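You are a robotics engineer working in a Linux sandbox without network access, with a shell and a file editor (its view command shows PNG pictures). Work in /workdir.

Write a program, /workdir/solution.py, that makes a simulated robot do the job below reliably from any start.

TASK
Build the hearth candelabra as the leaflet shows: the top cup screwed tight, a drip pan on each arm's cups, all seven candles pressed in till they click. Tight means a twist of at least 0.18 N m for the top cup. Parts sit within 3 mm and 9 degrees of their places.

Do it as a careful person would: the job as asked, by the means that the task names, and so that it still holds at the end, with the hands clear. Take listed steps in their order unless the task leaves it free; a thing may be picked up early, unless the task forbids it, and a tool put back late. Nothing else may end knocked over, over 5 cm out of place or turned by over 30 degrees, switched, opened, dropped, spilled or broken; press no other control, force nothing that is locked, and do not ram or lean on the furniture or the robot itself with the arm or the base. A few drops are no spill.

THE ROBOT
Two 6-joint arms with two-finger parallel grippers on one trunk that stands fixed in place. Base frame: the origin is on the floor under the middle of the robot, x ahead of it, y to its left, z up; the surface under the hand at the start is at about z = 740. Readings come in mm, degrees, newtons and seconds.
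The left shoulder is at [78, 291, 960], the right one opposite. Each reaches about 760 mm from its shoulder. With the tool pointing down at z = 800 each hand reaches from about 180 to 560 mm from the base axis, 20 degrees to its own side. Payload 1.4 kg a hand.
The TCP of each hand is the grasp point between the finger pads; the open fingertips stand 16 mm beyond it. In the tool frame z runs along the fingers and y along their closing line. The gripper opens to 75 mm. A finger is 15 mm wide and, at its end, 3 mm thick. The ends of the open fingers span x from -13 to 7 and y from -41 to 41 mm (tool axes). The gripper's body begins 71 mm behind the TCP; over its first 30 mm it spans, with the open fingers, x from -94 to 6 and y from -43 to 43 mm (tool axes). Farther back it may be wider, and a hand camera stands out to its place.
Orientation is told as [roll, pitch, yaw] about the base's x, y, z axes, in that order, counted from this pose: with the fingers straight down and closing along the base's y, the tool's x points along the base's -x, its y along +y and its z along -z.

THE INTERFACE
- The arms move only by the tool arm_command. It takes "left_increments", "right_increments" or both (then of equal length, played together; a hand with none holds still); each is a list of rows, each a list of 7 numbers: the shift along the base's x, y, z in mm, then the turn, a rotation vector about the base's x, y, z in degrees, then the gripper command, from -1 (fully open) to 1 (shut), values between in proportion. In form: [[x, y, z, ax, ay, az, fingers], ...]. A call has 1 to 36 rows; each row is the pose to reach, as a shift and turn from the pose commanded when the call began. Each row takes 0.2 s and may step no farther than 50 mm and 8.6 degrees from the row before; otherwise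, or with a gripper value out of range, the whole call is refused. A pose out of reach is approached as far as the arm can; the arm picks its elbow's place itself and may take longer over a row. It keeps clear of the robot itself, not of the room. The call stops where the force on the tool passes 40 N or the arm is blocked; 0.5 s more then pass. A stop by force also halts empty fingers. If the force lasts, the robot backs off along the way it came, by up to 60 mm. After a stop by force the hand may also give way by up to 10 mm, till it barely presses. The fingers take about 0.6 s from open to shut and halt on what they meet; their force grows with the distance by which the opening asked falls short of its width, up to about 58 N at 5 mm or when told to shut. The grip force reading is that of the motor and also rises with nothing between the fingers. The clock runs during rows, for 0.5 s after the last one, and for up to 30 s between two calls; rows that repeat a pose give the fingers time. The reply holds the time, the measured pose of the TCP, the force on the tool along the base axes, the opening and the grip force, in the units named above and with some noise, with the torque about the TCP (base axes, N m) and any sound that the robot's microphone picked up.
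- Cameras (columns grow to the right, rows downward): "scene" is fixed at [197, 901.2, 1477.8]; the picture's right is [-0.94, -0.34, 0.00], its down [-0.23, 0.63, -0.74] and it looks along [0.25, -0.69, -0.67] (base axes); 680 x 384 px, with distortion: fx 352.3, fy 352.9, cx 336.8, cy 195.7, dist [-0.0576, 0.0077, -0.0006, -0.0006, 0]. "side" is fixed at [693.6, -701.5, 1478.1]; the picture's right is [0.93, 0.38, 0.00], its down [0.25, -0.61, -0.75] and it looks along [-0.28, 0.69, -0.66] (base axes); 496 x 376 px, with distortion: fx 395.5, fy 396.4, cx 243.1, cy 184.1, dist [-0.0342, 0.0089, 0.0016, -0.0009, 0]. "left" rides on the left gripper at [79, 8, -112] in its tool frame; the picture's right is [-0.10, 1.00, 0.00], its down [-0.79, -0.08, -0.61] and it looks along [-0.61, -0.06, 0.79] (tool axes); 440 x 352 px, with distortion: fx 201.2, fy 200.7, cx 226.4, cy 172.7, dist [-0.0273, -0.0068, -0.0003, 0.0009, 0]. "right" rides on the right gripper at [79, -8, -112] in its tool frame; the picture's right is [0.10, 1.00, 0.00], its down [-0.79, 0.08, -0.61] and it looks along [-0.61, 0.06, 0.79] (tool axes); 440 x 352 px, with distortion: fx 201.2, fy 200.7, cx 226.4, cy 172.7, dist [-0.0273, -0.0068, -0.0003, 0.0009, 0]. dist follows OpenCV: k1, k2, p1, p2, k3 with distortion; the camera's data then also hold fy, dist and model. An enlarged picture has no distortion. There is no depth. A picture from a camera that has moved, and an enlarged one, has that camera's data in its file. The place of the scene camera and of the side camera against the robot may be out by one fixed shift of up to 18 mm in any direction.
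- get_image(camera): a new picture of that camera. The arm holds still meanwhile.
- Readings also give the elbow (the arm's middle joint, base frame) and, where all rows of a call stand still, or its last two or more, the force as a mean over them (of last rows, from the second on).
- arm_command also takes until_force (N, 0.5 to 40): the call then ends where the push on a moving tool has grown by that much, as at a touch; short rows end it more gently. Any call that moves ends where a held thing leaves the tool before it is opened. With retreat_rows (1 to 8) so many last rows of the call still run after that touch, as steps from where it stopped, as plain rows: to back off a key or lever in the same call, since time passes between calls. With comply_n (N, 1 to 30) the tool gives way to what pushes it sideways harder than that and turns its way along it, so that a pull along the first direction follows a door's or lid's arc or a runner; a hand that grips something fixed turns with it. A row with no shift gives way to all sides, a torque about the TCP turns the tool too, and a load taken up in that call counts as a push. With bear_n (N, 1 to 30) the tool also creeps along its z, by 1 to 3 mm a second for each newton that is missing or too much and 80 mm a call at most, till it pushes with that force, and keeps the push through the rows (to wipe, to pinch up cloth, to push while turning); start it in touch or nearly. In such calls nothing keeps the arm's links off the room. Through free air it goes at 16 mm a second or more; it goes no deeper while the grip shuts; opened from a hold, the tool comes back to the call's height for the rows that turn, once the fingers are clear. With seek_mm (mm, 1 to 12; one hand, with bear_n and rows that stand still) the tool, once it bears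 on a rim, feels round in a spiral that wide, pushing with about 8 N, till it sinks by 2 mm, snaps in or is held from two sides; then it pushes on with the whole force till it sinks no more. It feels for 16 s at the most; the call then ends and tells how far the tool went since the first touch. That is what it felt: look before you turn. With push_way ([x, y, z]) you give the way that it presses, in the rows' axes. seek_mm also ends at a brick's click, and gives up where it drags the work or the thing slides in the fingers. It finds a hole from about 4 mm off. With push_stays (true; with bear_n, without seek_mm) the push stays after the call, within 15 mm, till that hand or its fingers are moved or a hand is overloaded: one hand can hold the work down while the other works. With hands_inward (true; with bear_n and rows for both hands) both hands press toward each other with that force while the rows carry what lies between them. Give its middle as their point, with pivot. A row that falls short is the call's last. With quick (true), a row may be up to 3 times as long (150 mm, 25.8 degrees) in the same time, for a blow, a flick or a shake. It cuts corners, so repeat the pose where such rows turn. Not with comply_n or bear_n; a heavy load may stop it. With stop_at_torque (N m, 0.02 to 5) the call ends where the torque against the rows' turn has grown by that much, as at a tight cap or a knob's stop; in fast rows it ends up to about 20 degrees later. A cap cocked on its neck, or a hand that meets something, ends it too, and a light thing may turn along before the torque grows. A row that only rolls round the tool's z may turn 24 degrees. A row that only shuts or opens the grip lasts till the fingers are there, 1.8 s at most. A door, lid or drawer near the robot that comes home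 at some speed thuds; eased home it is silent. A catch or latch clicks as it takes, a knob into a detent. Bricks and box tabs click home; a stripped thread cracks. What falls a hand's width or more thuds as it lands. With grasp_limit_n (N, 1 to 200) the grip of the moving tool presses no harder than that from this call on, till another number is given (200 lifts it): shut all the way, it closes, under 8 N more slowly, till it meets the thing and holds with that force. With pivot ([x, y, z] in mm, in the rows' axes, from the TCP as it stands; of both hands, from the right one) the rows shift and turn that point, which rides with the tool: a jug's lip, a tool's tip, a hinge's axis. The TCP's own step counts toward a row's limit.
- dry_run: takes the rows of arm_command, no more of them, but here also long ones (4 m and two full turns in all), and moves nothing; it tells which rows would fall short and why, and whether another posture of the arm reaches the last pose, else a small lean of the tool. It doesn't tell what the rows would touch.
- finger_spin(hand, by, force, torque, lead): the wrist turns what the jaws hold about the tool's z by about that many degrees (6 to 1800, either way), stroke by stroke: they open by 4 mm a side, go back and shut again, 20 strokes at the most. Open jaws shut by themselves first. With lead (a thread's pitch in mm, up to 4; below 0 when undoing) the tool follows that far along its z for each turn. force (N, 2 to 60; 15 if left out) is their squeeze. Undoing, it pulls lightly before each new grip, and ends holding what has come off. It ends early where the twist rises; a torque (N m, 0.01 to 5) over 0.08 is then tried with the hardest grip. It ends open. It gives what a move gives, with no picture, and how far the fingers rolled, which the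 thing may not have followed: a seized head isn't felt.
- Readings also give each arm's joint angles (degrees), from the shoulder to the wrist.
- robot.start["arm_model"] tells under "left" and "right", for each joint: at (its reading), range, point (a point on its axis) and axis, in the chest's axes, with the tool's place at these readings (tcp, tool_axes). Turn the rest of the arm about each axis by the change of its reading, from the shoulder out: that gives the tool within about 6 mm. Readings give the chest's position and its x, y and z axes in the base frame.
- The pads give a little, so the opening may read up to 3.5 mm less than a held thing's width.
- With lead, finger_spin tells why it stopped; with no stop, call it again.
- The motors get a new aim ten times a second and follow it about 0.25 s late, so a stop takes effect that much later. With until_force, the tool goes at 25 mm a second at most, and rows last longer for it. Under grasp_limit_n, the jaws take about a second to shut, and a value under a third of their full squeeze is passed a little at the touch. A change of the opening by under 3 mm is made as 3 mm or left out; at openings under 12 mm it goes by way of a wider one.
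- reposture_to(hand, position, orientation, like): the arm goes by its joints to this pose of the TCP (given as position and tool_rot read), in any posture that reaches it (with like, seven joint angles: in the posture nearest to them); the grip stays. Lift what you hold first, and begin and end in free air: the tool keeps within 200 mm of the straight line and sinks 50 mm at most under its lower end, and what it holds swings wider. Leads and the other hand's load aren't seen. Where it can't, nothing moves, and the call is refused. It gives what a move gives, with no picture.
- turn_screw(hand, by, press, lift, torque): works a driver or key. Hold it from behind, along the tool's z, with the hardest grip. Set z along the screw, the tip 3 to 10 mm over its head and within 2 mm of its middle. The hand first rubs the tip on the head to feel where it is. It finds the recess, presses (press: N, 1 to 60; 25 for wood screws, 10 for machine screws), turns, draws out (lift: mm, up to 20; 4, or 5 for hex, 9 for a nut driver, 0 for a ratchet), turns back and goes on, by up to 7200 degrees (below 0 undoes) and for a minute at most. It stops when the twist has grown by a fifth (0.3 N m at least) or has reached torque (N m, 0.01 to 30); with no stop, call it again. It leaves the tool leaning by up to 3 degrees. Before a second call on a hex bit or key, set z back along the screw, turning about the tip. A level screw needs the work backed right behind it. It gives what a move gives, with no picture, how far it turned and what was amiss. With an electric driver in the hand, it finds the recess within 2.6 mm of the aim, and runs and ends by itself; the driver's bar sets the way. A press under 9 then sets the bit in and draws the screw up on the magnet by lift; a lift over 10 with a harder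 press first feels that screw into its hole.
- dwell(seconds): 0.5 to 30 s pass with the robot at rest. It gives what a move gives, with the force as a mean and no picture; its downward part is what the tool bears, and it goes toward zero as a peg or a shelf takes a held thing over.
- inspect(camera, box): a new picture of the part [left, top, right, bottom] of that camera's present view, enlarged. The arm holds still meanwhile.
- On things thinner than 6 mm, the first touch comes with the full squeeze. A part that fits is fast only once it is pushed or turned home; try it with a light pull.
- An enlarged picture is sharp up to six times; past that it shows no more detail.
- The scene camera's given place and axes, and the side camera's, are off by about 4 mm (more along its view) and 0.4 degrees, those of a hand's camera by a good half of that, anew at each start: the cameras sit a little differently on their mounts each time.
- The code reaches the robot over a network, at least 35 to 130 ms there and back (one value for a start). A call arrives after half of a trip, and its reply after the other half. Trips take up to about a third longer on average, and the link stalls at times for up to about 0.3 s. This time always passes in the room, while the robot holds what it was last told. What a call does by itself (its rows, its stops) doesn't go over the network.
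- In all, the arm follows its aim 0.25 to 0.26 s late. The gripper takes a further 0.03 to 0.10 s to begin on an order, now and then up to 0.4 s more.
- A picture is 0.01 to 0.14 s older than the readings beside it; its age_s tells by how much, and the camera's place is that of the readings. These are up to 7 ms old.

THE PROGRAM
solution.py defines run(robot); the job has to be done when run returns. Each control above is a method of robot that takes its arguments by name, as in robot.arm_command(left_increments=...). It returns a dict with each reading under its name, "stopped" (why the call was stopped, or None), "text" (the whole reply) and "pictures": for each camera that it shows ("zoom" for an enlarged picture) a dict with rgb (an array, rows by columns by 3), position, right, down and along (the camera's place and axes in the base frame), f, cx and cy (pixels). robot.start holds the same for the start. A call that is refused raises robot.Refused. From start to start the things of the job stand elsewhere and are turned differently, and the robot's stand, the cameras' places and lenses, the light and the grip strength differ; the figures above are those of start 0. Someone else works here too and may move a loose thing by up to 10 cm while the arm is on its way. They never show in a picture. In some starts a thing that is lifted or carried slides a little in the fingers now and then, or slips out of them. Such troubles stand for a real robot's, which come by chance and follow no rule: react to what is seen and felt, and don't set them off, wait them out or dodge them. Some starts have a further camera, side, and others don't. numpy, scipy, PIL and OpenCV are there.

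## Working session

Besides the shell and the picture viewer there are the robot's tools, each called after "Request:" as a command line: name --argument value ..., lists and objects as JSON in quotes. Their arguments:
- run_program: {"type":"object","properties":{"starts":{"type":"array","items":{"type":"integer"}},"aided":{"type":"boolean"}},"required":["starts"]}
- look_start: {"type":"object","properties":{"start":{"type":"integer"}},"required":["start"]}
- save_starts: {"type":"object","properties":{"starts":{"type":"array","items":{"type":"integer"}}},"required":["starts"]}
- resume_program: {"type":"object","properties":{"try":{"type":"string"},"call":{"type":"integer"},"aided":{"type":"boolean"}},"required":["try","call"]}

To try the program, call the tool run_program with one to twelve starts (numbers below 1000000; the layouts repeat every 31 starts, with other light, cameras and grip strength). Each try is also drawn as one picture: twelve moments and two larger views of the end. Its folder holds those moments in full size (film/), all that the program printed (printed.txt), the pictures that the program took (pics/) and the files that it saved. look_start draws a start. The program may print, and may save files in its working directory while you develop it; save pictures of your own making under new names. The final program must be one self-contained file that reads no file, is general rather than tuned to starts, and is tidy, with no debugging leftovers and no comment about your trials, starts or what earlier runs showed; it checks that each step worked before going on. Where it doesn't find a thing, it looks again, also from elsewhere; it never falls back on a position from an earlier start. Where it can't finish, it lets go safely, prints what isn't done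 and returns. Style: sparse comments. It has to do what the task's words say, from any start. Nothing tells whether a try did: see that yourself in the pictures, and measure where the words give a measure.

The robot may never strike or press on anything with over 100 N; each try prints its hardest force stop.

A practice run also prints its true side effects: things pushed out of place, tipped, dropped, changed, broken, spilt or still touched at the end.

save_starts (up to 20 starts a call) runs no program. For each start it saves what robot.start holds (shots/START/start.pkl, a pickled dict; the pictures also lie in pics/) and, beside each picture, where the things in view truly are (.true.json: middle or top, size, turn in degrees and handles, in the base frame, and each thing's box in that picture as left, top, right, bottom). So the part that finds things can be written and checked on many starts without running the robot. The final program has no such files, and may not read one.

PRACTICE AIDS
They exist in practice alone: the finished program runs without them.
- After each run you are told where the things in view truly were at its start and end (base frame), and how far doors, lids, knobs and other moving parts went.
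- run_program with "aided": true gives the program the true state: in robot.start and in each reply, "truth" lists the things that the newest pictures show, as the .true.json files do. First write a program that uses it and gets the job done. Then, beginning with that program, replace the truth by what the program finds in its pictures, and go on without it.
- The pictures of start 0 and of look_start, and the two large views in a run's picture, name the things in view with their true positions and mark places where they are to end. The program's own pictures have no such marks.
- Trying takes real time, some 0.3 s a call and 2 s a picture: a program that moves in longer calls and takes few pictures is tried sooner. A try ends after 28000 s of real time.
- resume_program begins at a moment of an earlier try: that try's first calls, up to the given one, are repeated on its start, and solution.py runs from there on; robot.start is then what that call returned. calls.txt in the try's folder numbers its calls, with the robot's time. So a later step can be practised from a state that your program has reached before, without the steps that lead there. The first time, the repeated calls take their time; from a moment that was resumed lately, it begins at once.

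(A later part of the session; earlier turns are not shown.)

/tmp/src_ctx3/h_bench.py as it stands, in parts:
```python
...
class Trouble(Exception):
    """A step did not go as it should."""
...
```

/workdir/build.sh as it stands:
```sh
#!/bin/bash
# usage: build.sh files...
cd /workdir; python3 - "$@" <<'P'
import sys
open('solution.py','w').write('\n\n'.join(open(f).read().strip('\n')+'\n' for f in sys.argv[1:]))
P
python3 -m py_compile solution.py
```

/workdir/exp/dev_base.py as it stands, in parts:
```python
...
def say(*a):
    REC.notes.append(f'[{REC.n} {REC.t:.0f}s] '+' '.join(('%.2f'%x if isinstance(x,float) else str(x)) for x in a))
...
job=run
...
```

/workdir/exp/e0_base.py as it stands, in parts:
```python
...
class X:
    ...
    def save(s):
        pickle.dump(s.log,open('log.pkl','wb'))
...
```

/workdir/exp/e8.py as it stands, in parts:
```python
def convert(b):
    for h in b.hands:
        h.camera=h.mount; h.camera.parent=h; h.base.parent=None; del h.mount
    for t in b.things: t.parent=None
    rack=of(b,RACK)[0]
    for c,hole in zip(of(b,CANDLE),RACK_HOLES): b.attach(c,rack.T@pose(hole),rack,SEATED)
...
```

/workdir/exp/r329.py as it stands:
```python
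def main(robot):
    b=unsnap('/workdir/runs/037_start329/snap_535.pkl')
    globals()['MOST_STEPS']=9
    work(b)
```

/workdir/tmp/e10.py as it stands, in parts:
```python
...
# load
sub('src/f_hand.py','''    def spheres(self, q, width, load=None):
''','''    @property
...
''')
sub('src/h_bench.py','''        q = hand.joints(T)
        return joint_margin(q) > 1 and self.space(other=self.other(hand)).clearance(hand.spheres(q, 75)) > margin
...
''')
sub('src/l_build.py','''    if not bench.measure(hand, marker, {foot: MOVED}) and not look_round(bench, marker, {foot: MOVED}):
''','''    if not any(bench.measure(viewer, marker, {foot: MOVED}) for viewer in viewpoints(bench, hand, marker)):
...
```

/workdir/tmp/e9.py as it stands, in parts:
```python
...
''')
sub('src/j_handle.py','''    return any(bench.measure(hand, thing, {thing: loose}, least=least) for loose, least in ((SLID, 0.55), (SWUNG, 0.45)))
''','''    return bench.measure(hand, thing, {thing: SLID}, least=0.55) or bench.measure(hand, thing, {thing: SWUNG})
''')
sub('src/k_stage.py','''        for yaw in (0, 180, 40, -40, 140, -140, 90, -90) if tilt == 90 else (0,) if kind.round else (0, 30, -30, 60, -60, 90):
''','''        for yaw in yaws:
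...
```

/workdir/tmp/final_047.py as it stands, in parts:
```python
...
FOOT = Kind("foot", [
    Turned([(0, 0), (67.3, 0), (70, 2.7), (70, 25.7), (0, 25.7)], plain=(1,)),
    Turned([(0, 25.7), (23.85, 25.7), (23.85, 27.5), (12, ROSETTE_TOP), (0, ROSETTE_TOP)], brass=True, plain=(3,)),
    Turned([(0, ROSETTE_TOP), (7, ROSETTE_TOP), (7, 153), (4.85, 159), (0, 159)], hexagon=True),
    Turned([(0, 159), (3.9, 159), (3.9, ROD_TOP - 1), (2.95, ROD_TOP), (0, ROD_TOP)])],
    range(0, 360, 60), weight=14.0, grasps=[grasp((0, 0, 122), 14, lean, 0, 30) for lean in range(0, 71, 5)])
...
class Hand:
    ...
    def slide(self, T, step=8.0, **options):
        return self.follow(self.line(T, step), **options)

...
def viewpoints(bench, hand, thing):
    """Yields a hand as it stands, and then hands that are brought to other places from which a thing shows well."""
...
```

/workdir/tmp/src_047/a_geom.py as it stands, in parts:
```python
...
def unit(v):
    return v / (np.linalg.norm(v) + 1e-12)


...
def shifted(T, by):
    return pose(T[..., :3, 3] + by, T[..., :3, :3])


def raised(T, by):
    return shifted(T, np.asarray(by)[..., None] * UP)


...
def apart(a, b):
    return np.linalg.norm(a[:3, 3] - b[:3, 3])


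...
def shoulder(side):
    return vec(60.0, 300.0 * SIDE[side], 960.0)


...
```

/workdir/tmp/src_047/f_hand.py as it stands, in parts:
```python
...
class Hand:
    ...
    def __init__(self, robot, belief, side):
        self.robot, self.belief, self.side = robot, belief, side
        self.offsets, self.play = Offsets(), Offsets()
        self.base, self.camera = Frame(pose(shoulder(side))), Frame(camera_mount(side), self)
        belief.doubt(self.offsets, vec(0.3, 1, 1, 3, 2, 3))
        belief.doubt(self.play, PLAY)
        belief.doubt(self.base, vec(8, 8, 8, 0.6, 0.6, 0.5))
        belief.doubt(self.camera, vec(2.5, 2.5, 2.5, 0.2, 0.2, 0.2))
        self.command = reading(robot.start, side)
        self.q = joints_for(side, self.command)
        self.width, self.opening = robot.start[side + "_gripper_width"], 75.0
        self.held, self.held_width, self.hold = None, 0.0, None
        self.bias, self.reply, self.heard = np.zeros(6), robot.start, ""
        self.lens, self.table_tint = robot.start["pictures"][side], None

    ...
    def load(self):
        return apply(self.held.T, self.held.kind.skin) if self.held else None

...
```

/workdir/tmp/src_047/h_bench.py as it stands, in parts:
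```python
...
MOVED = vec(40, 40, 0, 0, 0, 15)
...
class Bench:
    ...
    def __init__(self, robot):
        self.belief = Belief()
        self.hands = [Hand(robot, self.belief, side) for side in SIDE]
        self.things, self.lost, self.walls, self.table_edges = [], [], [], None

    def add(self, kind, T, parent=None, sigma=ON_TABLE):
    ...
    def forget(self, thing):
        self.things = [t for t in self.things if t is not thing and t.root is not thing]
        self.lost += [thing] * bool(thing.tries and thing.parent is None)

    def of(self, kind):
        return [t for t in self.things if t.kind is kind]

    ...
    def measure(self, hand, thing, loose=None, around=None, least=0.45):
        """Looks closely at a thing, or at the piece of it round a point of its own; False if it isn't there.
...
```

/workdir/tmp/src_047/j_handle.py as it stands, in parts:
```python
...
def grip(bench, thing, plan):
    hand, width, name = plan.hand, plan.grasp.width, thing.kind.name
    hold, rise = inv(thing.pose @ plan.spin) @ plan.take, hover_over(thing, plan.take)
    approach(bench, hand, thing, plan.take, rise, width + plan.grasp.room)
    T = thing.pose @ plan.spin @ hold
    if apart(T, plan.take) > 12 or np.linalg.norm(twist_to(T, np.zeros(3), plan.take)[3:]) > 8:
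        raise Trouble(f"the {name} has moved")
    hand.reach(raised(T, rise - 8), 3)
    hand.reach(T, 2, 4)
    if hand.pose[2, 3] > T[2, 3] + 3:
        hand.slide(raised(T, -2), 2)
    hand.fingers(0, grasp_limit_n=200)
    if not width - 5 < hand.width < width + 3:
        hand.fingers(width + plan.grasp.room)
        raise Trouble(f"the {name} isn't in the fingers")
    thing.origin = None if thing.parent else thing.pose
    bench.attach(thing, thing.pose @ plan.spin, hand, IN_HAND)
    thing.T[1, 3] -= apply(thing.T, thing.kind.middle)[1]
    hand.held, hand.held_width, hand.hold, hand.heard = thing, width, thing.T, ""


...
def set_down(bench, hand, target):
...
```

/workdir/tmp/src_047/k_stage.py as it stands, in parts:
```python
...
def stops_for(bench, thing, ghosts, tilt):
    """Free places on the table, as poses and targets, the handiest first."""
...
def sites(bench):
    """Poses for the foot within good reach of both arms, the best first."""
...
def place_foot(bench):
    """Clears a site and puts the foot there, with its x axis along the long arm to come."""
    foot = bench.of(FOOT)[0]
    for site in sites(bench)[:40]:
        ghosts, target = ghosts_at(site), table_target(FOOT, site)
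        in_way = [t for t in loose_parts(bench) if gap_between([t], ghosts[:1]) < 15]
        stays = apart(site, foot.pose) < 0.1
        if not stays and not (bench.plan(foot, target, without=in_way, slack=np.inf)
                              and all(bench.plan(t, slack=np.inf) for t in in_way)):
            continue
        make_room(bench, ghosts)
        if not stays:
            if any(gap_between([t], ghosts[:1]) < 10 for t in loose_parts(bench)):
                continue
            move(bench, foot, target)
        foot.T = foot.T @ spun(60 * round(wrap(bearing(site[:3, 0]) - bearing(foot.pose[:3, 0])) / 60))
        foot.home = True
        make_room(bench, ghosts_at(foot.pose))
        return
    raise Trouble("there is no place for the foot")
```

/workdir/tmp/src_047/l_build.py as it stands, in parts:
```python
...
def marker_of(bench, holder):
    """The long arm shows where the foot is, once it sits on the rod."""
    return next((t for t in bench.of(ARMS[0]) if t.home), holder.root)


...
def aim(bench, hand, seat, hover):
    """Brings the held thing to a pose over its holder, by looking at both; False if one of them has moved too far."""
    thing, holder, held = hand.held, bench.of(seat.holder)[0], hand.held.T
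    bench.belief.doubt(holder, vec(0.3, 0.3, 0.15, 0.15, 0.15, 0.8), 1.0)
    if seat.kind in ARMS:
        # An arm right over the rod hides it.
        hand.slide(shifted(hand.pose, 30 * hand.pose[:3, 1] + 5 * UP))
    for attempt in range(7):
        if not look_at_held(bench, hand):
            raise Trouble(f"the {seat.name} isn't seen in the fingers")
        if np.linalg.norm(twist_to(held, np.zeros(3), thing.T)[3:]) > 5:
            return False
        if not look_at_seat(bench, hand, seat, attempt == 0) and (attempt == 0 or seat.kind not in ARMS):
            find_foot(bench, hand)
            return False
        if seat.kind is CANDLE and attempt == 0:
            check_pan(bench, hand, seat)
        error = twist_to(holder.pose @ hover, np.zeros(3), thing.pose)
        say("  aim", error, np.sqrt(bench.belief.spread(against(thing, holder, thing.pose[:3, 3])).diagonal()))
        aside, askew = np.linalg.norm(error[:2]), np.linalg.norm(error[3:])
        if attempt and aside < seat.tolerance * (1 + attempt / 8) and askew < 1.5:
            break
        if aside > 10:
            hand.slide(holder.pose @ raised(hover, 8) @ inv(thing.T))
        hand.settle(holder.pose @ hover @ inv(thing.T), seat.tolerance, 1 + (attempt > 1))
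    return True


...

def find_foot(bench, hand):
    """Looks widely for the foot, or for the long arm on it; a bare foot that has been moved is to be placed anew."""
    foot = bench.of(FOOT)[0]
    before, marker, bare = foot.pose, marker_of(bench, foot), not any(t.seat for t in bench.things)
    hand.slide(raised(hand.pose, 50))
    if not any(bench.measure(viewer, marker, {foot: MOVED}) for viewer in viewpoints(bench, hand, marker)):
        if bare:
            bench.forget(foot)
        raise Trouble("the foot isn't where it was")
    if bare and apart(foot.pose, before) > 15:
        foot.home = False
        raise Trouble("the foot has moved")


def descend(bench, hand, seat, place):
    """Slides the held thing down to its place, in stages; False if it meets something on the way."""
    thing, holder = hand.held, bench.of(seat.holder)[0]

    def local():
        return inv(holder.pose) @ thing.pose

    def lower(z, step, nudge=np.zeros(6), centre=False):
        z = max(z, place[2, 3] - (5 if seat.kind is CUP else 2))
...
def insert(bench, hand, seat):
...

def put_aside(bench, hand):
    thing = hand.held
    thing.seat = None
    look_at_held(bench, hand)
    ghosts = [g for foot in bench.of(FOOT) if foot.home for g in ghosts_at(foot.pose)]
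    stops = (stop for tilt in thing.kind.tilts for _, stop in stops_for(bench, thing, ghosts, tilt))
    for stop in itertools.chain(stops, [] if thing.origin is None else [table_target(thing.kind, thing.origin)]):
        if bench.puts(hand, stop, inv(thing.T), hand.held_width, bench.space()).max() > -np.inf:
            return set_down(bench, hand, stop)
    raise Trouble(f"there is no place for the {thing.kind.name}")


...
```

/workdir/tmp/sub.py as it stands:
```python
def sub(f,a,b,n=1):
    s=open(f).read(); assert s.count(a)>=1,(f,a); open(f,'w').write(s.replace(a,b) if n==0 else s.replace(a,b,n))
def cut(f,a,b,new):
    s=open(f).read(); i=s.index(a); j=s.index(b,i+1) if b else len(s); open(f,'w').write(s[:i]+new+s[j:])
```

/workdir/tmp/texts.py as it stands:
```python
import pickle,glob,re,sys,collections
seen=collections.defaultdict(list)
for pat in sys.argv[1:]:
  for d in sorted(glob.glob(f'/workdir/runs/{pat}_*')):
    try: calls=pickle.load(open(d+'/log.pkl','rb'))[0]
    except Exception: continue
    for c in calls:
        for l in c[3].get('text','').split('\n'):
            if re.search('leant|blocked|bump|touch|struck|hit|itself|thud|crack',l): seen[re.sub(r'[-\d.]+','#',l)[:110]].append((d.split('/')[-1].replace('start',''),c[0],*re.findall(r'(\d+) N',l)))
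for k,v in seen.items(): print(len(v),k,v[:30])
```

View /workdir/tmp/a.png

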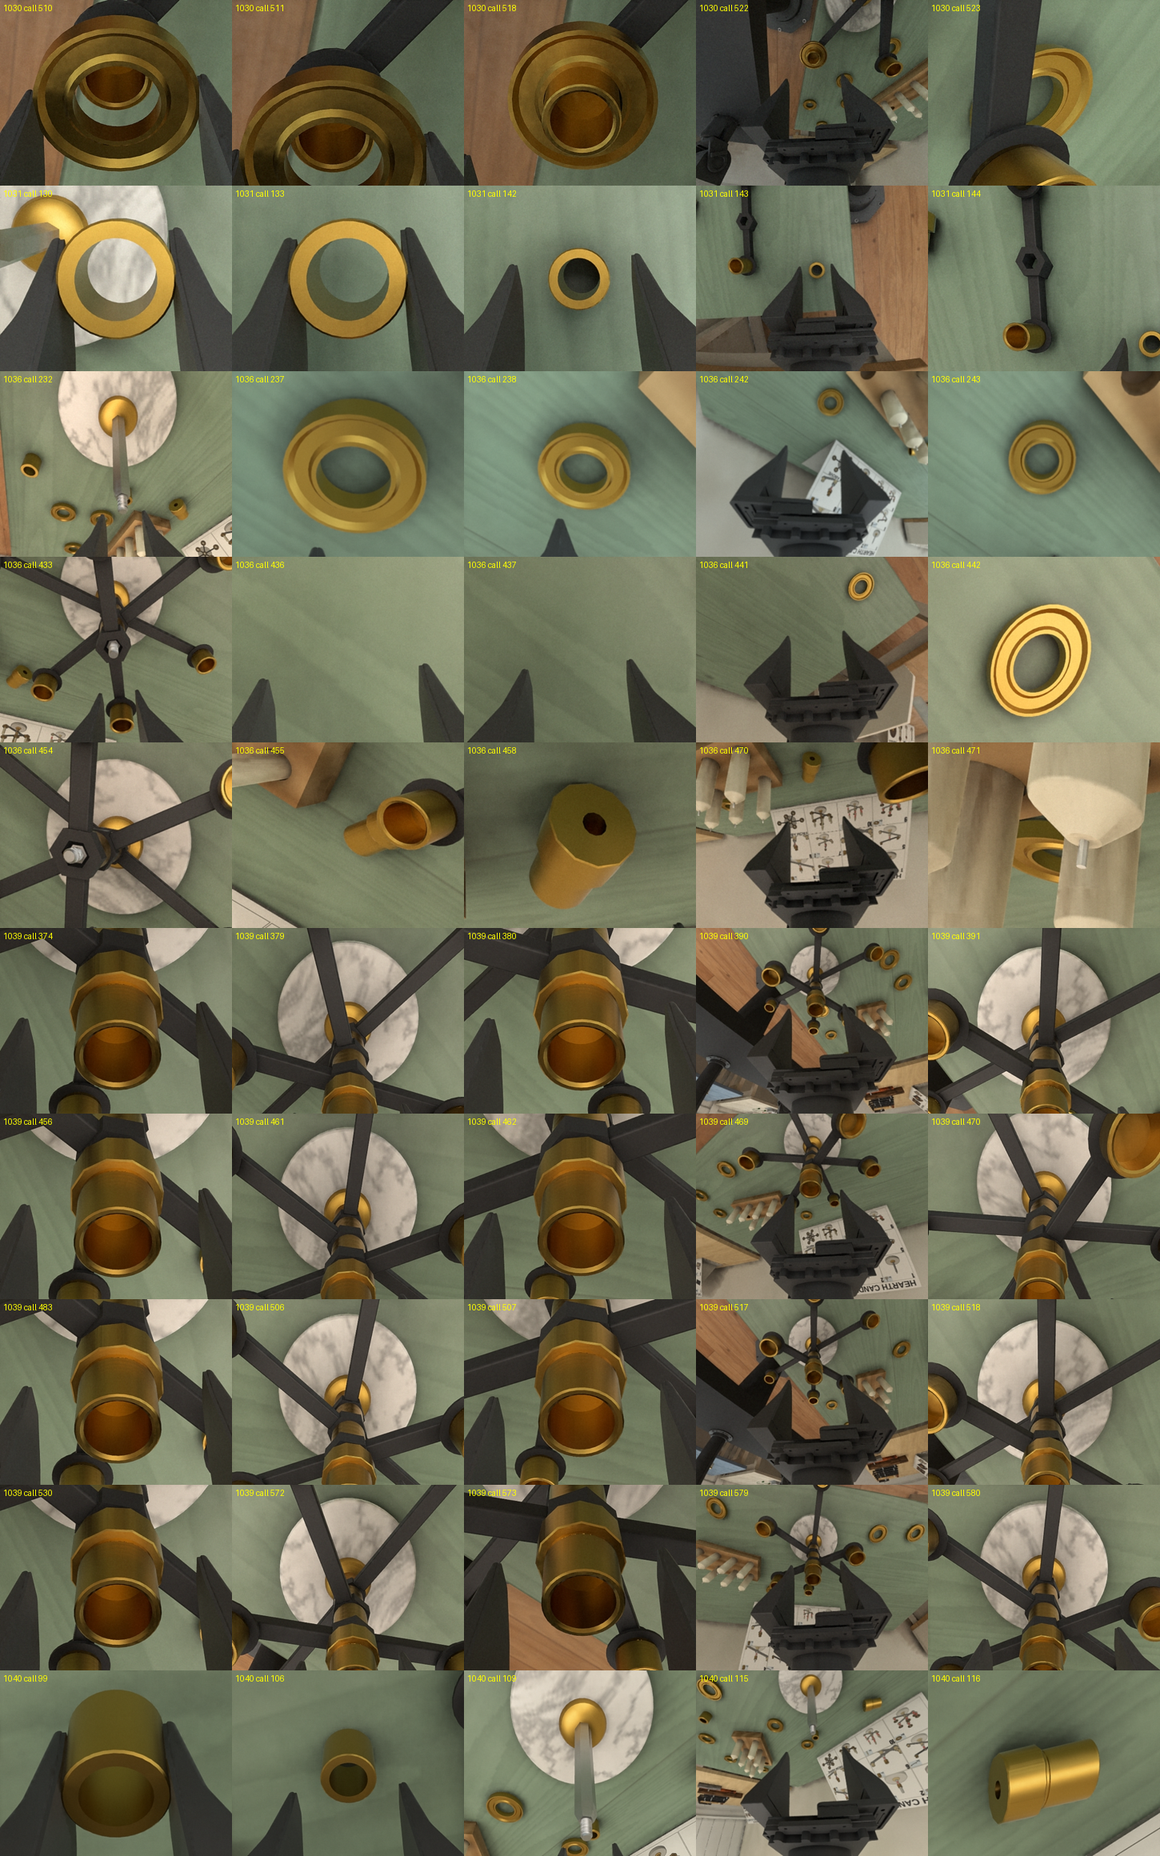

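```bash
cd /workdir
./build.sh src/*.py exp/dev_base.py && echo ok
```

```text
ok
```

Request:
run_program --starts '[1039]' --aided true

```text
start 1039: the program ran to its end; ended at 1840 s after 883 calls; force stops 0; side effects: none; picture: runs/049_start1039/film.png
truly, at the start (base frame, mm): candelabra foot middle [426.0, 191.0, 827.0], turned -100.0 degrees; brass sleeve middle [313.0, 126.0, 754.0], turned 10.0 degrees; long iron arm middle [470.0, 398.0, 760.0], turned -2.0 degrees; brass sleeve middle [413.0, 456.0, 754.0], turned 175.0 degrees; medium iron arm middle [482.0, 328.0, 760.0], turned -3.0 degrees; brass sleeve middle [488.0, 5.0, 754.0], turned -14.0 degrees; short iron arm middle [560.0, 563.0, 760.0], turned 13.0 degrees; drip pan middle [418.0, 47.0, 745.0], turned 44.0 degrees; drip pan middle [398.0, -42.0, 745.0], turned 178.0 degrees; drip pan middle [493.0, -400.0, 745.0], turned -165.0 degrees; drip pan middle [642.0, 25.0, 745.0], turned 121.0 degrees; drip pan middle [395.0, -372.0, 745.0], turned -115.0 degrees; drip pan middle [677.0, -65.0, 745.0], turned 49.0 degrees; top cup middle [592.0, 240.0, 756.0], turned 152.0 degrees; dinner candle middle [535.0, -112.0, 794.0], turned -103.0 degrees; dinner candle middle [523.0, -163.0, 794.0], turned -103.0 degrees
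truly, at the end (base frame, mm): candelabra foot middle [381.0, 98.0, 827.0], turned -61.0 degrees; brass sleeve middle [381.0, 98.0, 874.0], turned -136.0 degrees; long iron arm middle [381.0, 98.0, 824.0], turned -1.0 degrees; brass sleeve middle [381.0, 98.0, 790.0], turned 64.0 degrees; medium iron arm middle [381.0, 98.0, 866.0], turned -121.0 degrees; brass sleeve middle [382.0, 98.0, 832.0], turned -3.0 degrees; short iron arm middle [381.0, 98.0, 908.0], turned -62.0 degrees; drip pan middle [435.0, 188.0, 867.0], turned -20.0 degrees; drip pan middle [517.0, 94.0, 825.0], turned 153.0 degrees; drip pan middle [246.0, 101.0, 825.0], turned 3.0 degrees; drip pan middle [346.0, 164.0, 909.0], turned 93.0 degrees; drip pan middle [327.0, 8.0, 867.0], turned 15.0 degrees; drip pan middle [417.0, 32.0, 909.0], turned 119.0 degrees; top cup middle [381.0, 98.0, 922.0], turned -59.0 degrees; dinner candle middle [516.0, 95.0, 870.0], turned -110.0 degrees; dinner candle middle [327.0, 8.0, 912.0], turned -48.0 degrees
The candelabra is built.
calls 883 real 1989 cpu 82
```

```bash
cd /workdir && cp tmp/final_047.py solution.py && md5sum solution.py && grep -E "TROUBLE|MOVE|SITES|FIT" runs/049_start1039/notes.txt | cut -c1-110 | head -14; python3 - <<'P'
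import glob,os
from PIL import Image,ImageDraw
d='runs/048_start1039'; L=[l.split() for l in open(d+'/calls.txt') if l[0].isdigit()]
P=[f for k,f in sorted((int(os.path.basename(f).split('_')[0]),f) for f in glob.glob(d+'/pics/*.png')) if k]
C=[l for l in L if l[3] in('get_image','inspect')]
sel=[(c,f) for c,f in zip(C,P) if 100<=int(c[0])<=215]
print(len(sel)); W,H=150,120; S=Image.new('RGB',(8*W,((len(sel)+7)//8)*H+200))
for i,(c,f) in enumerate(sel):
    im=Image.open(f).convert('RGB').resize((W,H)); ImageDraw.Draw(im).text((2,2),f'{c[0]} {float(c[1]):.0f}s',fill='yellow'); S.paste(im,(i%8*W,i//8*H))
for j,f in enumerate(sorted(glob.glob(d+'/film/*.png'))[3:9]):
    im=Image.open(f).convert('RGB').crop((260,90,460,290)); ImageDraw.Draw(im).text((2,2),os.path.basename(f),fill='yellow'); S.paste(im,(j*200,S.height-200))
S.save('tmp/a.png'); print(S.size)
P
```

```text
f596719294961538c7617fb7243284b4  solution.py
[70 76s] SITES [(5.3, array([380., 100.]), 0), (5.5, array([380., 100.]), 165), (5.5, array([380.,  80.]), 45)
[70 76s] MOVE drip pan [417.    48.59 745.  ] to [ 380. -180.  740.] right -0.31 0.00
[89 120s] MOVE sleeve [312.77 128.57 754.  ] to [ 400. -280.  740.] right -0.34 0.00
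[109 164s] MOVE foot [425.79 193.55 826.34] to [380.   100.   739.33] left -0.40 0.00
[133 223s] FIT sleeve 1 [413.37 459.53 754.  ] left -1.69 0.44
[160 288s] FIT long arm [469.47 401.54 759.99] left -0.43 0.18
[194 368s] FIT sleeve 2 [487.25   7.68 754.  ] left -1.02 0.25
[220 425s] FIT medium arm [481.33 331.06 760.  ] left -0.33 0.07
[246 480s] FIT sleeve 3 [ 398.3  -278.46  754.  ] right -1.04 0.44
[273 540s] FIT short arm [560.74 566.44 760.  ] left -2.74 2.22
[309 618s] MOVE top cup [591.71 242.75 755.69] to [400.   300.   744.19] left -3.33 1.78
[331 671s] FIT top cup [399.28 298.49 760.51] left -0.33 0.00
[458 940s] FIT drip pan on the long arm [ 493.8  -398.15  745.  ] right -0.30 0.00
[491 1015s] FIT drip pan on the long arm [397.5  -40.51 745.  ] left -0.54 0.25
32
(1200, 680)
```

View /workdir/tmp/a.png

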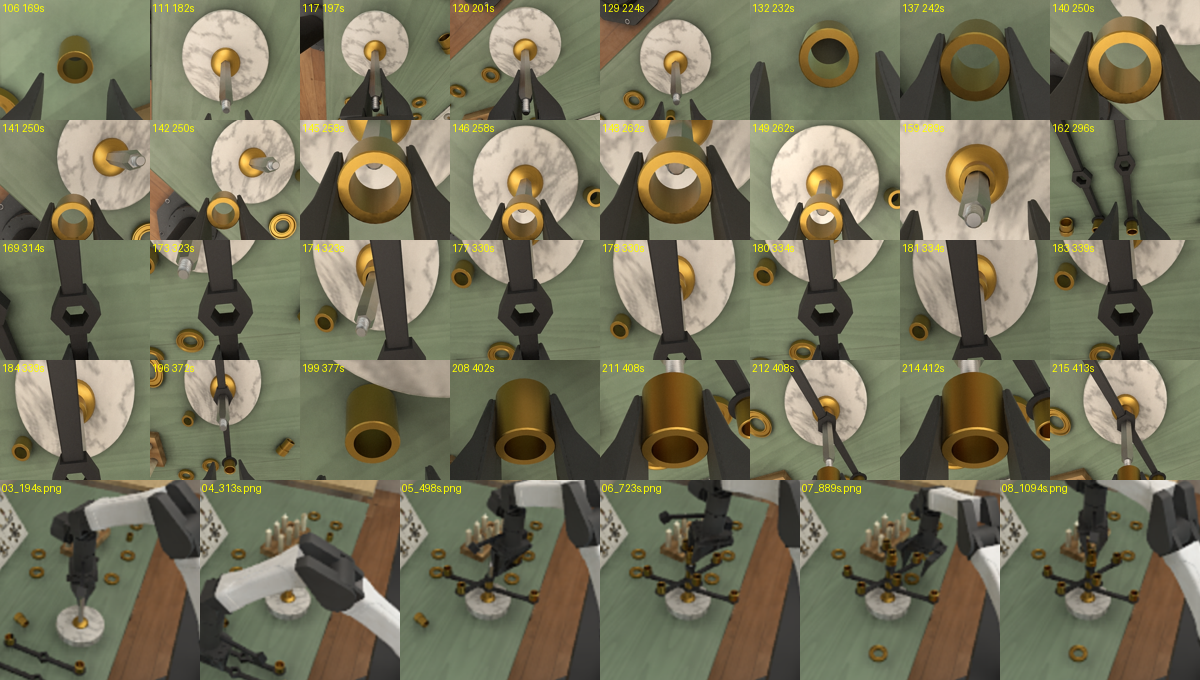

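```bash
cd /workdir && export OMP_NUM_THREADS=1 OPENBLAS_NUM_THREADS=1 && python3 - <<'P'
import pickle,glob,re,numpy as np
n=0
for d in sorted(glob.glob('runs/0[234][0-9]_*')):
    if int(d[5:8])<27: continue
    try: calls=pickle.load(open(d+'/log.pkl','rb'))[0]; notes=open(d+'/notes.txt').read().split('\n')
    except Exception: continue
    steps=[(int(m[1]),m[2]) for l in notes for m in [re.match(r'\[(\d+) \d+s\] ((?:FIT|MOVE|REFIT) [a-z 0-9]+)',l)] if m]
    last=None; n+=1; out=[]
    for c in calls:
        t=c[3].get('truth')
        if not t: continue
        t=t if isinstance(t,list) else t['things']
        f=[x['centre'] for x in t if x['name']=='candelabra foot']
        if not f: continue
        p=np.array(f[0])
        if last is not None and np.linalg.norm(p[:2]-last[1][:2])>12:
            during=[s for i,(k,s) in enumerate(steps) if k<=c[0] and (i+1==len(steps) or steps[i+1][0]>last[0])]
            if not any('MOVE foot' in s for s in during) or not 'foot' in during[-1]: out.append((c[0],during[-2:],(p-last[1])[:2].round().tolist()))
        last=(c[0],p)
    if out: print(d[5:],out[:3])
print(n,'logs')
P
```

```text
027_start72 [(21, [], [1.0, -94.0])]
028_start70 [(115, ['FIT sleeve 1 '], [56.0, 55.0])]
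029_start92 [(194, ['FIT sleeve 1 '], [-13.0, -55.0])]
033_start304 [(160, ['FIT sleeve 1 '], [69.0, -43.0])]
036_start316 [(179, ['FIT sleeve 1 '], [-42.0, -82.0])]
042_start371 [(254, ['FIT sleeve 1 '], [75.0, -53.0])]
043_start1010 [(130, ['MOVE top cup '], [-10.0, 7.0])]
103 logs
```

```bash
cd /workdir && export OMP_NUM_THREADS=1 OPENBLAS_NUM_THREADS=1 && python3 - <<'P'
import sys; sys.path.insert(0,'tmp')
from sub import *
sub('src/h_bench.py','''        self.things, self.lost, self.walls, self.table_edges = [], [], [], None
''','''        self.things, self.lost, self.walls = [], [], []
        self.table_edges = self.site = None
''')
sub('src/k_stage.py','''        foot.home = True
''','''        foot.home, bench.site = True, foot.pose
''')
sub('src/l_build.py','''            find_foot(bench, hand)
            return False
''','''            find_foot(bench, hand)
            return False
        check_foot(bench)
''')
cut('src/l_build.py','def find_foot(','def descend(','''def check_foot(bench):
    """A bare foot that has left its site is to be placed anew."""
    foot = bench.of(FOOT)[0]
    if apart(foot.pose, bench.site) > 15 and not any(t.seat for t in bench.things):
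        foot.home = False
        raise Trouble("the foot has moved")


def find_foot(bench, hand):
    """Looks widely for the foot, or for the long arm on it."""
    foot = bench.of(FOOT)[0]
    marker = marker_of(bench, foot)
    hand.slide(raised(hand.pose, 50))
    if not any(bench.measure(viewer, marker, {foot: MOVED}) for viewer in viewpoints(bench, hand, marker)):
        if not any(t.seat for t in bench.things):
            bench.forget(foot)
        raise Trouble("the foot isn't where it was")
    check_foot(bench)


''')
P
cat > exp/offsite.py <<'E'
_place=place_foot; DONE=[]
def place_foot(b):
    if DONE: return _place(b)
    DONE.append(1); foot=b.of(FOOT)[0]; site=sites(b)[0]; d=45*unit((site[:3,3]-shoulder('left'))*[1,1,0])
    real=globals()['sites']; globals()['sites']=lambda b:[shifted(site,d)]+real(b)
    try: _place(b)
    finally: globals()['sites']=real
    foot.T=shifted(foot.T,-d); b.site=foot.pose; say('INJECTED offset',d)
def main(robot):
    globals()['MOST_STEPS']=6
    job(robot)
E
grep -n "^def apart" -A3 src/a_geom.py; ./build.sh src/*.py exp/dev_base.py && python3 tmp/rehearse.py 0 31 | grep -c "is built"; ./build.sh src/*.py exp/dev_base.py exp/offsite.py
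```

```text
98:def apart(a, b):
99-    return np.linalg.norm(a[:3, 3] - b[:3, 3])
100-
101-
31
```

Request:
run_program --starts '[1039,70,316]' --aided true

```text
start 1039: the program ran to its end; ended at 507 s after 254 calls; force stops 0; side effects: cd sleeve1 is still touched; picture: runs/050_start1039/film.png
truly, at the start (base frame, mm): candelabra foot middle [426.0, 191.0, 827.0], turned -100.0 degrees; brass sleeve middle [313.0, 126.0, 754.0], turned 10.0 degrees; long iron arm middle [470.0, 398.0, 760.0], turned -2.0 degrees; brass sleeve middle [413.0, 456.0, 754.0], turned 175.0 degrees; medium iron arm middle [482.0, 328.0, 760.0], turned -3.0 degrees; brass sleeve middle [488.0, 5.0, 754.0], turned -14.0 degrees; short iron arm middle [560.0, 563.0, 760.0], turned 13.0 degrees; drip pan middle [418.0, 47.0, 745.0], turned 44.0 degrees; drip pan middle [398.0, -42.0, 745.0], turned 178.0 degrees; drip pan middle [493.0, -400.0, 745.0], turned -165.0 degrees; drip pan middle [642.0, 25.0, 745.0], turned 121.0 degrees; drip pan middle [395.0, -372.0, 745.0], turned -115.0 degrees; drip pan middle [677.0, -65.0, 745.0], turned 49.0 degrees; top cup middle [592.0, 240.0, 756.0], turned 152.0 degrees; dinner candle middle [535.0, -112.0, 794.0], turned -103.0 degrees; dinner candle middle [523.0, -163.0, 794.0], turned -103.0 degrees
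truly, at the end (base frame, mm): candelabra foot middle [480.0, 339.0, 783.0], turned 8.0 degrees; brass sleeve middle [313.0, 126.0, 754.0], turned 10.0 degrees; long iron arm middle [465.0, 434.0, 760.0], turned 16.0 degrees; brass sleeve middle [253.0, 515.0, 982.0], turned -125.0 degrees; medium iron arm middle [492.0, 414.0, 760.0], turned 11.0 degrees; brass sleeve middle [360.0, -100.0, 754.0], turned -124.0 degrees; short iron arm middle [560.0, 563.0, 760.0], turned 13.0 degrees; drip pan middle [399.0, -279.0, 745.0], turned -145.0 degrees; drip pan middle [363.0, -497.0, 745.0], turned 109.0 degrees; drip pan middle [493.0, -400.0, 745.0], turned -165.0 degrees; drip pan middle [381.0, -181.0, 745.0], turned 93.0 degrees; drip pan middle [395.0, -372.0, 745.0], turned -115.0 degrees; drip pan middle [677.0, -65.0, 745.0], turned 49.0 degrees; top cup middle [592.0, 240.0, 756.0], turned 152.0 degrees; dinner candle middle [535.0, -112.0, 794.0], turned -103.0 degrees; dinner candle middle [523.0, -163.0, 794.0], turned -103.0 degrees
Stopped: something is in the hand's way. Not done: sleeve 1, long arm, sleeve 2, medium arm, sleeve 3, short arm, top cup, drip pan on the long arm, drip pan on the long arm, drip pan on the medium arm, drip pan on the medium arm, drip pan on the short arm, drip pan on the short arm, candle on the long arm, candle on the long arm, candle on the medium arm, candle on the medium arm, candle on the short arm, candle on the short arm, candle in the top cup.
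calls 254 real 450 cpu 37

start 70: the program ran to its end; ended at 473 s after 254 calls; force stops 0; side effects: none; picture: runs/050_start70/film.png
truly, at the start (base frame, mm): candelabra foot middle [496.0, 3.0, 827.0], turned 171.0 degrees; brass sleeve middle [604.0, 127.0, 754.0], turned 17.0 degrees; long iron arm middle [504.0, 266.0, 760.0], turned 2.0 degrees; brass sleeve middle [621.0, 24.0, 754.0], turned 158.0 degrees; medium iron arm middle [421.0, 174.0, 760.0], turned 0.0 degrees; brass sleeve middle [621.0, 179.0, 754.0], turned -5.0 degrees; short iron arm middle [429.0, 423.0, 760.0], turned -97.0 degrees; drip pan middle [355.0, -75.0, 745.0], turned -149.0 degrees; drip pan middle [363.0, -160.0, 745.0], turned 70.0 degrees; drip pan middle [348.0, -358.0, 745.0], turned 33.0 degrees; drip pan middle [640.0, -80.0, 745.0], turned -9.0 degrees; drip pan middle [357.0, -252.0, 745.0], turned -142.0 degrees; drip pan middle [580.0, -164.0, 745.0], turned 51.0 degrees; top cup middle [547.0, 374.0, 756.0], turned 67.0 degrees; dinner candle middle [517.0, -267.0, 794.0], turned -110.0 degrees; dinner candle middle [499.0, -315.0, 794.0], turned -110.0 degrees
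truly, at the end (base frame, mm): candelabra foot middle [328.0, 20.0, 827.0], turned 135.0 degrees; brass sleeve middle [328.0, 20.0, 790.0], turned 55.0 degrees; long iron arm middle [328.0, 20.0, 824.0], turned -45.0 degrees; brass sleeve middle [621.0, 24.0, 754.0], turned 158.0 degrees; medium iron arm middle [421.0, 174.0, 760.0], turned 0.0 degrees; brass sleeve middle [621.0, 179.0, 754.0], turned -5.0 degrees; short iron arm middle [429.0, 423.0, 760.0], turned -97.0 degrees; drip pan middle [315.0, -515.0, 745.0], turned 134.0 degrees; drip pan middle [363.0, -160.0, 745.0], turned 70.0 degrees; drip pan middle [348.0, -358.0, 745.0], turned 33.0 degrees; drip pan middle [640.0, -80.0, 745.0], turned -9.0 degrees; drip pan middle [357.0, -252.0, 745.0], turned -142.0 degrees; drip pan middle [580.0, -164.0, 745.0], turned 51.0 degrees; top cup middle [547.0, 374.0, 756.0], turned 67.0 degrees; dinner candle middle [517.0, -267.0, 794.0], turned -110.0 degrees; dinner candle middle [499.0, -315.0, 794.0], turned -110.0 degrees
Stopped: the foot isn't where it was. Not done: sleeve 2, medium arm, sleeve 3, short arm, top cup, drip pan on the long arm, drip pan on the long arm, drip pan on the medium arm, drip pan on the medium arm, drip pan on the short arm, drip pan on the short arm, candle on the long arm, candle on the long arm, candle on the medium arm, candle on the medium arm, candle on the short arm, candle on the short arm, candle in the top cup.
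calls 254 real 418 cpu 49

start 316: the program ran to its end; ended at 729 s after 357 calls; force stops 0; side effects: none; picture: runs/050_start316/film.png
truly, at the start (base frame, mm): candelabra foot middle [399.0, -104.0, 827.0], turned 2.0 degrees; brass sleeve middle [228.0, -133.0, 754.0], turned -9.0 degrees; long iron arm middle [339.0, 286.0, 760.0], turned 10.0 degrees; brass sleeve middle [266.0, -41.0, 754.0], turned 84.0 degrees; medium iron arm middle [336.0, 168.0, 760.0], turned -8.0 degrees; brass sleeve middle [541.0, -16.0, 754.0], turned 69.0 degrees; short iron arm middle [370.0, 468.0, 760.0], turned 113.0 degrees; drip pan middle [315.0, -453.0, 745.0], turned -55.0 degrees; drip pan middle [401.0, -544.0, 745.0], turned 88.0 degrees; drip pan middle [221.0, -325.0, 745.0], turned -6.0 degrees; drip pan middle [200.0, -406.0, 745.0], turned 83.0 degrees; drip pan middle [537.0, -118.0, 745.0], turned 178.0 degrees; drip pan middle [621.0, -306.0, 745.0], turned -168.0 degrees; top cup middle [487.0, 53.0, 756.0], turned -175.0 degrees; dinner candle middle [420.0, -262.0, 794.0], turned -90.0 degrees; dinner candle middle [421.0, -314.0, 794.0], turned -90.0 degrees
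truly, at the end (base frame, mm): candelabra foot middle [311.0, -18.0, 827.0], turned 60.0 degrees; brass sleeve middle [310.0, -17.0, 790.0], turned -33.0 degrees; long iron arm middle [311.0, -18.0, 824.0], turned 60.0 degrees; brass sleeve middle [311.0, -18.0, 832.0], turned -170.0 degrees; medium iron arm middle [336.0, 168.0, 760.0], turned -8.0 degrees; brass sleeve middle [541.0, -16.0, 754.0], turned 69.0 degrees; short iron arm middle [370.0, 468.0, 760.0], turned 113.0 degrees; drip pan middle [315.0, -453.0, 745.0], turned -55.0 degrees; drip pan middle [401.0, -544.0, 745.0], turned 88.0 degrees; drip pan middle [221.0, -325.0, 745.0], turned -6.0 degrees; drip pan middle [200.0, -406.0, 745.0], turned 83.0 degrees; drip pan middle [537.0, -118.0, 745.0], turned 178.0 degrees; drip pan middle [621.0, -306.0, 745.0], turned -168.0 degrees; top cup middle [334.0, 102.0, 760.0], turned -105.0 degrees; dinner candle middle [420.0, -262.0, 794.0], turned -90.0 degrees; dinner candle middle [421.0, -314.0, 794.0], turned -90.0 degrees
Stopped: the foot has moved. Not done: medium arm, sleeve 3, short arm, top cup, drip pan on the long arm, drip pan on the long arm, drip pan on the medium arm, drip pan on the medium arm, drip pan on the short arm, drip pan on the short arm, candle on the long arm, candle on the long arm, candle on the medium arm, candle on the medium arm, candle on the short arm, candle on the short arm, candle in the top cup.
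calls 357 real 624 cpu 62
```

```bash
cd /workdir; grep -E "TROUBLE|MOVE|FIT|INJ|STOP|SOUND" runs/050_start1039/notes.txt | cut -c1-140; python3 tmp/texts.py 050 | cut -c1-250; python3 - <<'P'
import pickle,numpy as np
calls=pickle.load(open('runs/050_start1039/log.pkl','rb'))[0]; last=None
for c in calls:
    t=c[3].get('truth')
    if not t: continue
    t=t if isinstance(t,list) else t['things']
    f=[(x['centre'],x['tilt']) for x in t if x['name']=='candelabra foot']
    if f and f!=last: print(c[0],c[1],f); last=f
P
```

```text
[68 74s] MOVE drip pan [641.45  26.83 744.98] to [ 380. -180.  740.] left -2.21 1.78
[95 151s] MOVE drip pan [397.26 -40.52 745.02] to [ 360. -500.  740.] right -0.22 0.00
[121 220s] MOVE drip pan [417.14  48.56 745.  ] to [ 400. -280.  740.] right -0.35 0.00
[146 284s] MOVE sleeve [487.41   7.19 754.  ] to [ 360. -100.  740.] right -0.43 0.03
[166 328s] MOVE foot [426.11 192.93 826.34] to [418.16  76.15 739.33] left -0.40 0.00
[191 393s] INJECTED offset [ 38.16 -23.85  -0.  ]
[191 393s] FIT sleeve 1 [413.79 458.95 754.  ] left -1.69 0.44
[222 451s] TROUBLE the foot isn't where it was 
[228 465s] TROUBLE something is in the hand's way 
[234 474s] TROUBLE something is in the hand's way 
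[240 483s] TROUBLE something is in the hand's way 
[246 492s] TROUBLE something is in the hand's way 
1 inspect [([426.0, 191.0, 827.0], 0)]
177 arm_command [([427.0, 191.0, 855.0], 1)]
179 arm_command [([417.0, 73.0, 863.0], 1)]
182 arm_command [([419.0, 74.0, 845.0], 1)]
183 arm_command [([420.0, 72.0, 839.0], 1)]
184 arm_command [([418.0, 73.0, 838.0], 0)]
185 arm_command [([419.0, 73.0, 829.0], 1)]
186 arm_command [([419.0, 74.0, 827.0], 0)]
188 arm_command [([420.0, 75.0, 827.0], 0)]
192 arm_command [([460.0, 250.0, 785.0], 109)]
225 arm_command [([458.0, 251.0, 785.0], 109)]
228 arm_command [([457.0, 251.0, 785.0], 109)]
229 arm_command [([454.0, 252.0, 785.0], 109)]
231 arm_command [([457.0, 251.0, 785.0], 109)]
235 arm_command [([462.0, 256.0, 784.0], 109)]
236 inspect [([463.0, 256.0, 784.0], 109)]
237 arm_command [([465.0, 256.0, 783.0], 110)]
240 arm_command [([465.0, 257.0, 783.0], 110)]
243 arm_command [([466.0, 257.0, 783.0], 110)]
246 arm_command [([465.0, 257.0, 783.0], 110)]
249 arm_command [([466.0, 257.0, 783.0], 110)]
252 arm_command [([465.0, 257.0, 783.0], 110)]
253 arm_command [([480.0, 339.0, 783.0], 110)]
```

```bash
cd /workdir && export OMP_NUM_THREADS=1 OPENBLAS_NUM_THREADS=1 && python3 - <<'P'
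import pickle,numpy as np
np.set_printoptions(precision=0,suppress=True,linewidth=150)
calls=pickle.load(open('runs/050_start1039/log.pkl','rb'))[0]
for c in calls:
    if 187<=c[0]<=192 and c[1]=='arm_command':
        print(c[0],[k for k in c[2] if 'incr' in k],np.array(c[3]['left_position']),np.array(c[3]['left_tool_rot']),c[3]['left_gripper_width'])
        if c[0]==192: print(np.array(c[2]['left_increments'])[:7]); print([l for l in c[3]['text'].split('\n') if 'lean' in l or 'heard' in l or 'thud' in l], c[3].get('heard'))
P
```

```text
187 ['left_increments'] [415.  73. 864.] [ -1.  -0. -26.] 13.8
188 ['left_increments'] [417.  74. 861.] [ -1.  -0. -26.] 13.8
189 ['left_increments'] [417.  74. 861.] [ -1.  -0. -26.] 29.9
190 ['left_increments'] [420.  74. 937.] [ -1.  -1. -26.] 29.9
192 ['left_increments'] [412. 454. 798.] [  1.  20. -19.] 40.9
[[ 12.  19. -19.   2.   0.   0.  -0.]
 [ 18.  33. -25.   3.   0.   0.  -0.]
 [ 29.  63. -36.   4.   1.   1.  -0.]
 [ 38.  93. -48.   5.   2.   1.  -0.]
 [ 44. 124. -59.   7.   4.   2.  -0.]
 [ 47. 155. -70.   8.   5.   2.  -0.]
 [ 48. 186. -80.   9.   7.   3.  -0.]]
[] None
```

```bash
cd /workdir && export OMP_NUM_THREADS=1 OPENBLAS_NUM_THREADS=1 && python3 - <<'P'
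import sys; sys.path.insert(0,'tmp')
from sub import *
sub('src/f_hand.py','self.held, self.held_width, self.hold = None, 0.0, None','self.held, self.held_width, self.hold, self.tried_stops = None, 0.0, None, []')
sub('src/j_handle.py','hand.held, hand.held_width, hand.hold, hand.heard = thing, width, thing.T, ""','hand.held, hand.held_width, hand.hold, hand.tried_stops, hand.heard = thing, width, thing.T, [], ""')
sub('src/l_build.py','''def put_aside(bench, hand):
    thing = hand.held
''','''def put_aside(bench, hand):
    """Sets the held thing on the table, away from the places where that has failed."""
    thing = hand.held
''')
sub('src/l_build.py','''    stops = (stop for tilt in thing.kind.tilts for _, stop in stops_for(bench, thing, ghosts, tilt))
''','''    stops = (stop for tilt in thing.kind.tilts for _, stop in stops_for(bench, thing, ghosts, tilt)
             if all(apart(stop.places[0], T) > 100 for T in hand.tried_stops))
''')
sub('src/l_build.py','''            return set_down(bench, hand, stop)
''','''            hand.tried_stops.append(stop.places[0])
            return set_down(bench, hand, stop)
''')
sub('exp/offsite.py',"globals()['MOST_STEPS']=6","globals()['MOST_STEPS']=9")
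P
./build.sh src/*.py exp/dev_base.py exp/offsite.py; sed -n '/^def put_aside/,/^def free_hand/p' src/l_build.py
```

```text
def put_aside(bench, hand):
    """Sets the held thing on the table, away from the places where that has failed."""
    thing = hand.held
    thing.seat = None
    look_at_held(bench, hand)
    ghosts = [g for foot in bench.of(FOOT) if foot.home for g in ghosts_at(foot.pose)]
    stops = (stop for tilt in thing.kind.tilts for _, stop in stops_for(bench, thing, ghosts, tilt)
             if all(apart(stop.places[0], T) > 100 for T in hand.tried_stops))
    for stop in itertools.chain(stops, [] if thing.origin is None else [table_target(thing.kind, thing.origin)]):
        if bench.puts(hand, stop, inv(thing.T), hand.held_width, bench.space()).max() > -np.inf:
            hand.tried_stops.append(stop.places[0])
            return set_down(bench, hand, stop)
    raise Trouble(f"there is no place for the {thing.kind.name}")


def free_hand(bench, hand):
```

Request:
run_program --starts '[1039]' --aided true

```text
start 1039: the program ran to its end; ended at 1033 s after 488 calls; force stops 0; side effects: none; picture: runs/051_start1039/film.png
truly, at the start (base frame, mm): candelabra foot middle [426.0, 191.0, 827.0], turned -100.0 degrees; brass sleeve middle [313.0, 126.0, 754.0], turned 10.0 degrees; long iron arm middle [470.0, 398.0, 760.0], turned -2.0 degrees; brass sleeve middle [413.0, 456.0, 754.0], turned 175.0 degrees; medium iron arm middle [482.0, 328.0, 760.0], turned -3.0 degrees; brass sleeve middle [488.0, 5.0, 754.0], turned -14.0 degrees; short iron arm middle [560.0, 563.0, 760.0], turned 13.0 degrees; drip pan middle [418.0, 47.0, 745.0], turned 44.0 degrees; drip pan middle [398.0, -42.0, 745.0], turned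 178.0 degrees; drip pan middle [493.0, -400.0, 745.0], turned -165.0 degrees; drip pan middle [642.0, 25.0, 745.0], turned 121.0 degrees; drip pan middle [395.0, -372.0, 745.0], turned -115.0 degrees; drip pan middle [677.0, -65.0, 745.0], turned 49.0 degrees; top cup middle [592.0, 240.0, 756.0], turned 152.0 degrees; dinner candle middle [535.0, -112.0, 794.0], turned -103.0 degrees; dinner candle middle [523.0, -163.0, 794.0], turned -103.0 degrees
truly, at the end (base frame, mm): candelabra foot middle [380.0, 79.0, 827.0], turned -75.0 degrees; brass sleeve middle [379.0, 79.0, 832.0], turned -77.0 degrees; long iron arm middle [380.0, 79.0, 824.0], turned -75.0 degrees; brass sleeve middle [380.0, 79.0, 790.0], turned 64.0 degrees; medium iron arm middle [380.0, 79.0, 866.0], turned -15.0 degrees; brass sleeve middle [380.0, 79.0, 874.0], turned -6.0 degrees; short iron arm middle [380.0, 79.0, 908.0], turned 43.0 degrees; drip pan middle [399.0, -278.0, 745.0], turned -145.0 degrees; drip pan middle [362.0, -478.0, 745.0], turned 109.0 degrees; drip pan middle [493.0, -400.0, 745.0], turned -165.0 degrees; drip pan middle [381.0, -181.0, 745.0], turned 94.0 degrees; drip pan middle [395.0, -372.0, 745.0], turned -115.0 degrees; drip pan middle [677.0, -65.0, 745.0], turned 49.0 degrees; top cup middle [380.0, 79.0, 930.0], turned -108.0 degrees; dinner candle middle [535.0, -112.0, 794.0], turned -103.0 degrees; dinner candle middle [523.0, -163.0, 794.0], turned -103.0 degrees
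Stopped: the sleeve isn't where it was. Not done: top cup, drip pan on the long arm, drip pan on the long arm, drip pan on the medium arm, drip pan on the medium arm, drip pan on the short arm, drip pan on the short arm, candle on the long arm, candle on the long arm, candle on the medium arm, candle on the medium arm, candle on the short arm, candle on the short arm, candle in the top cup.
calls 488 real 1014 cpu 54
```

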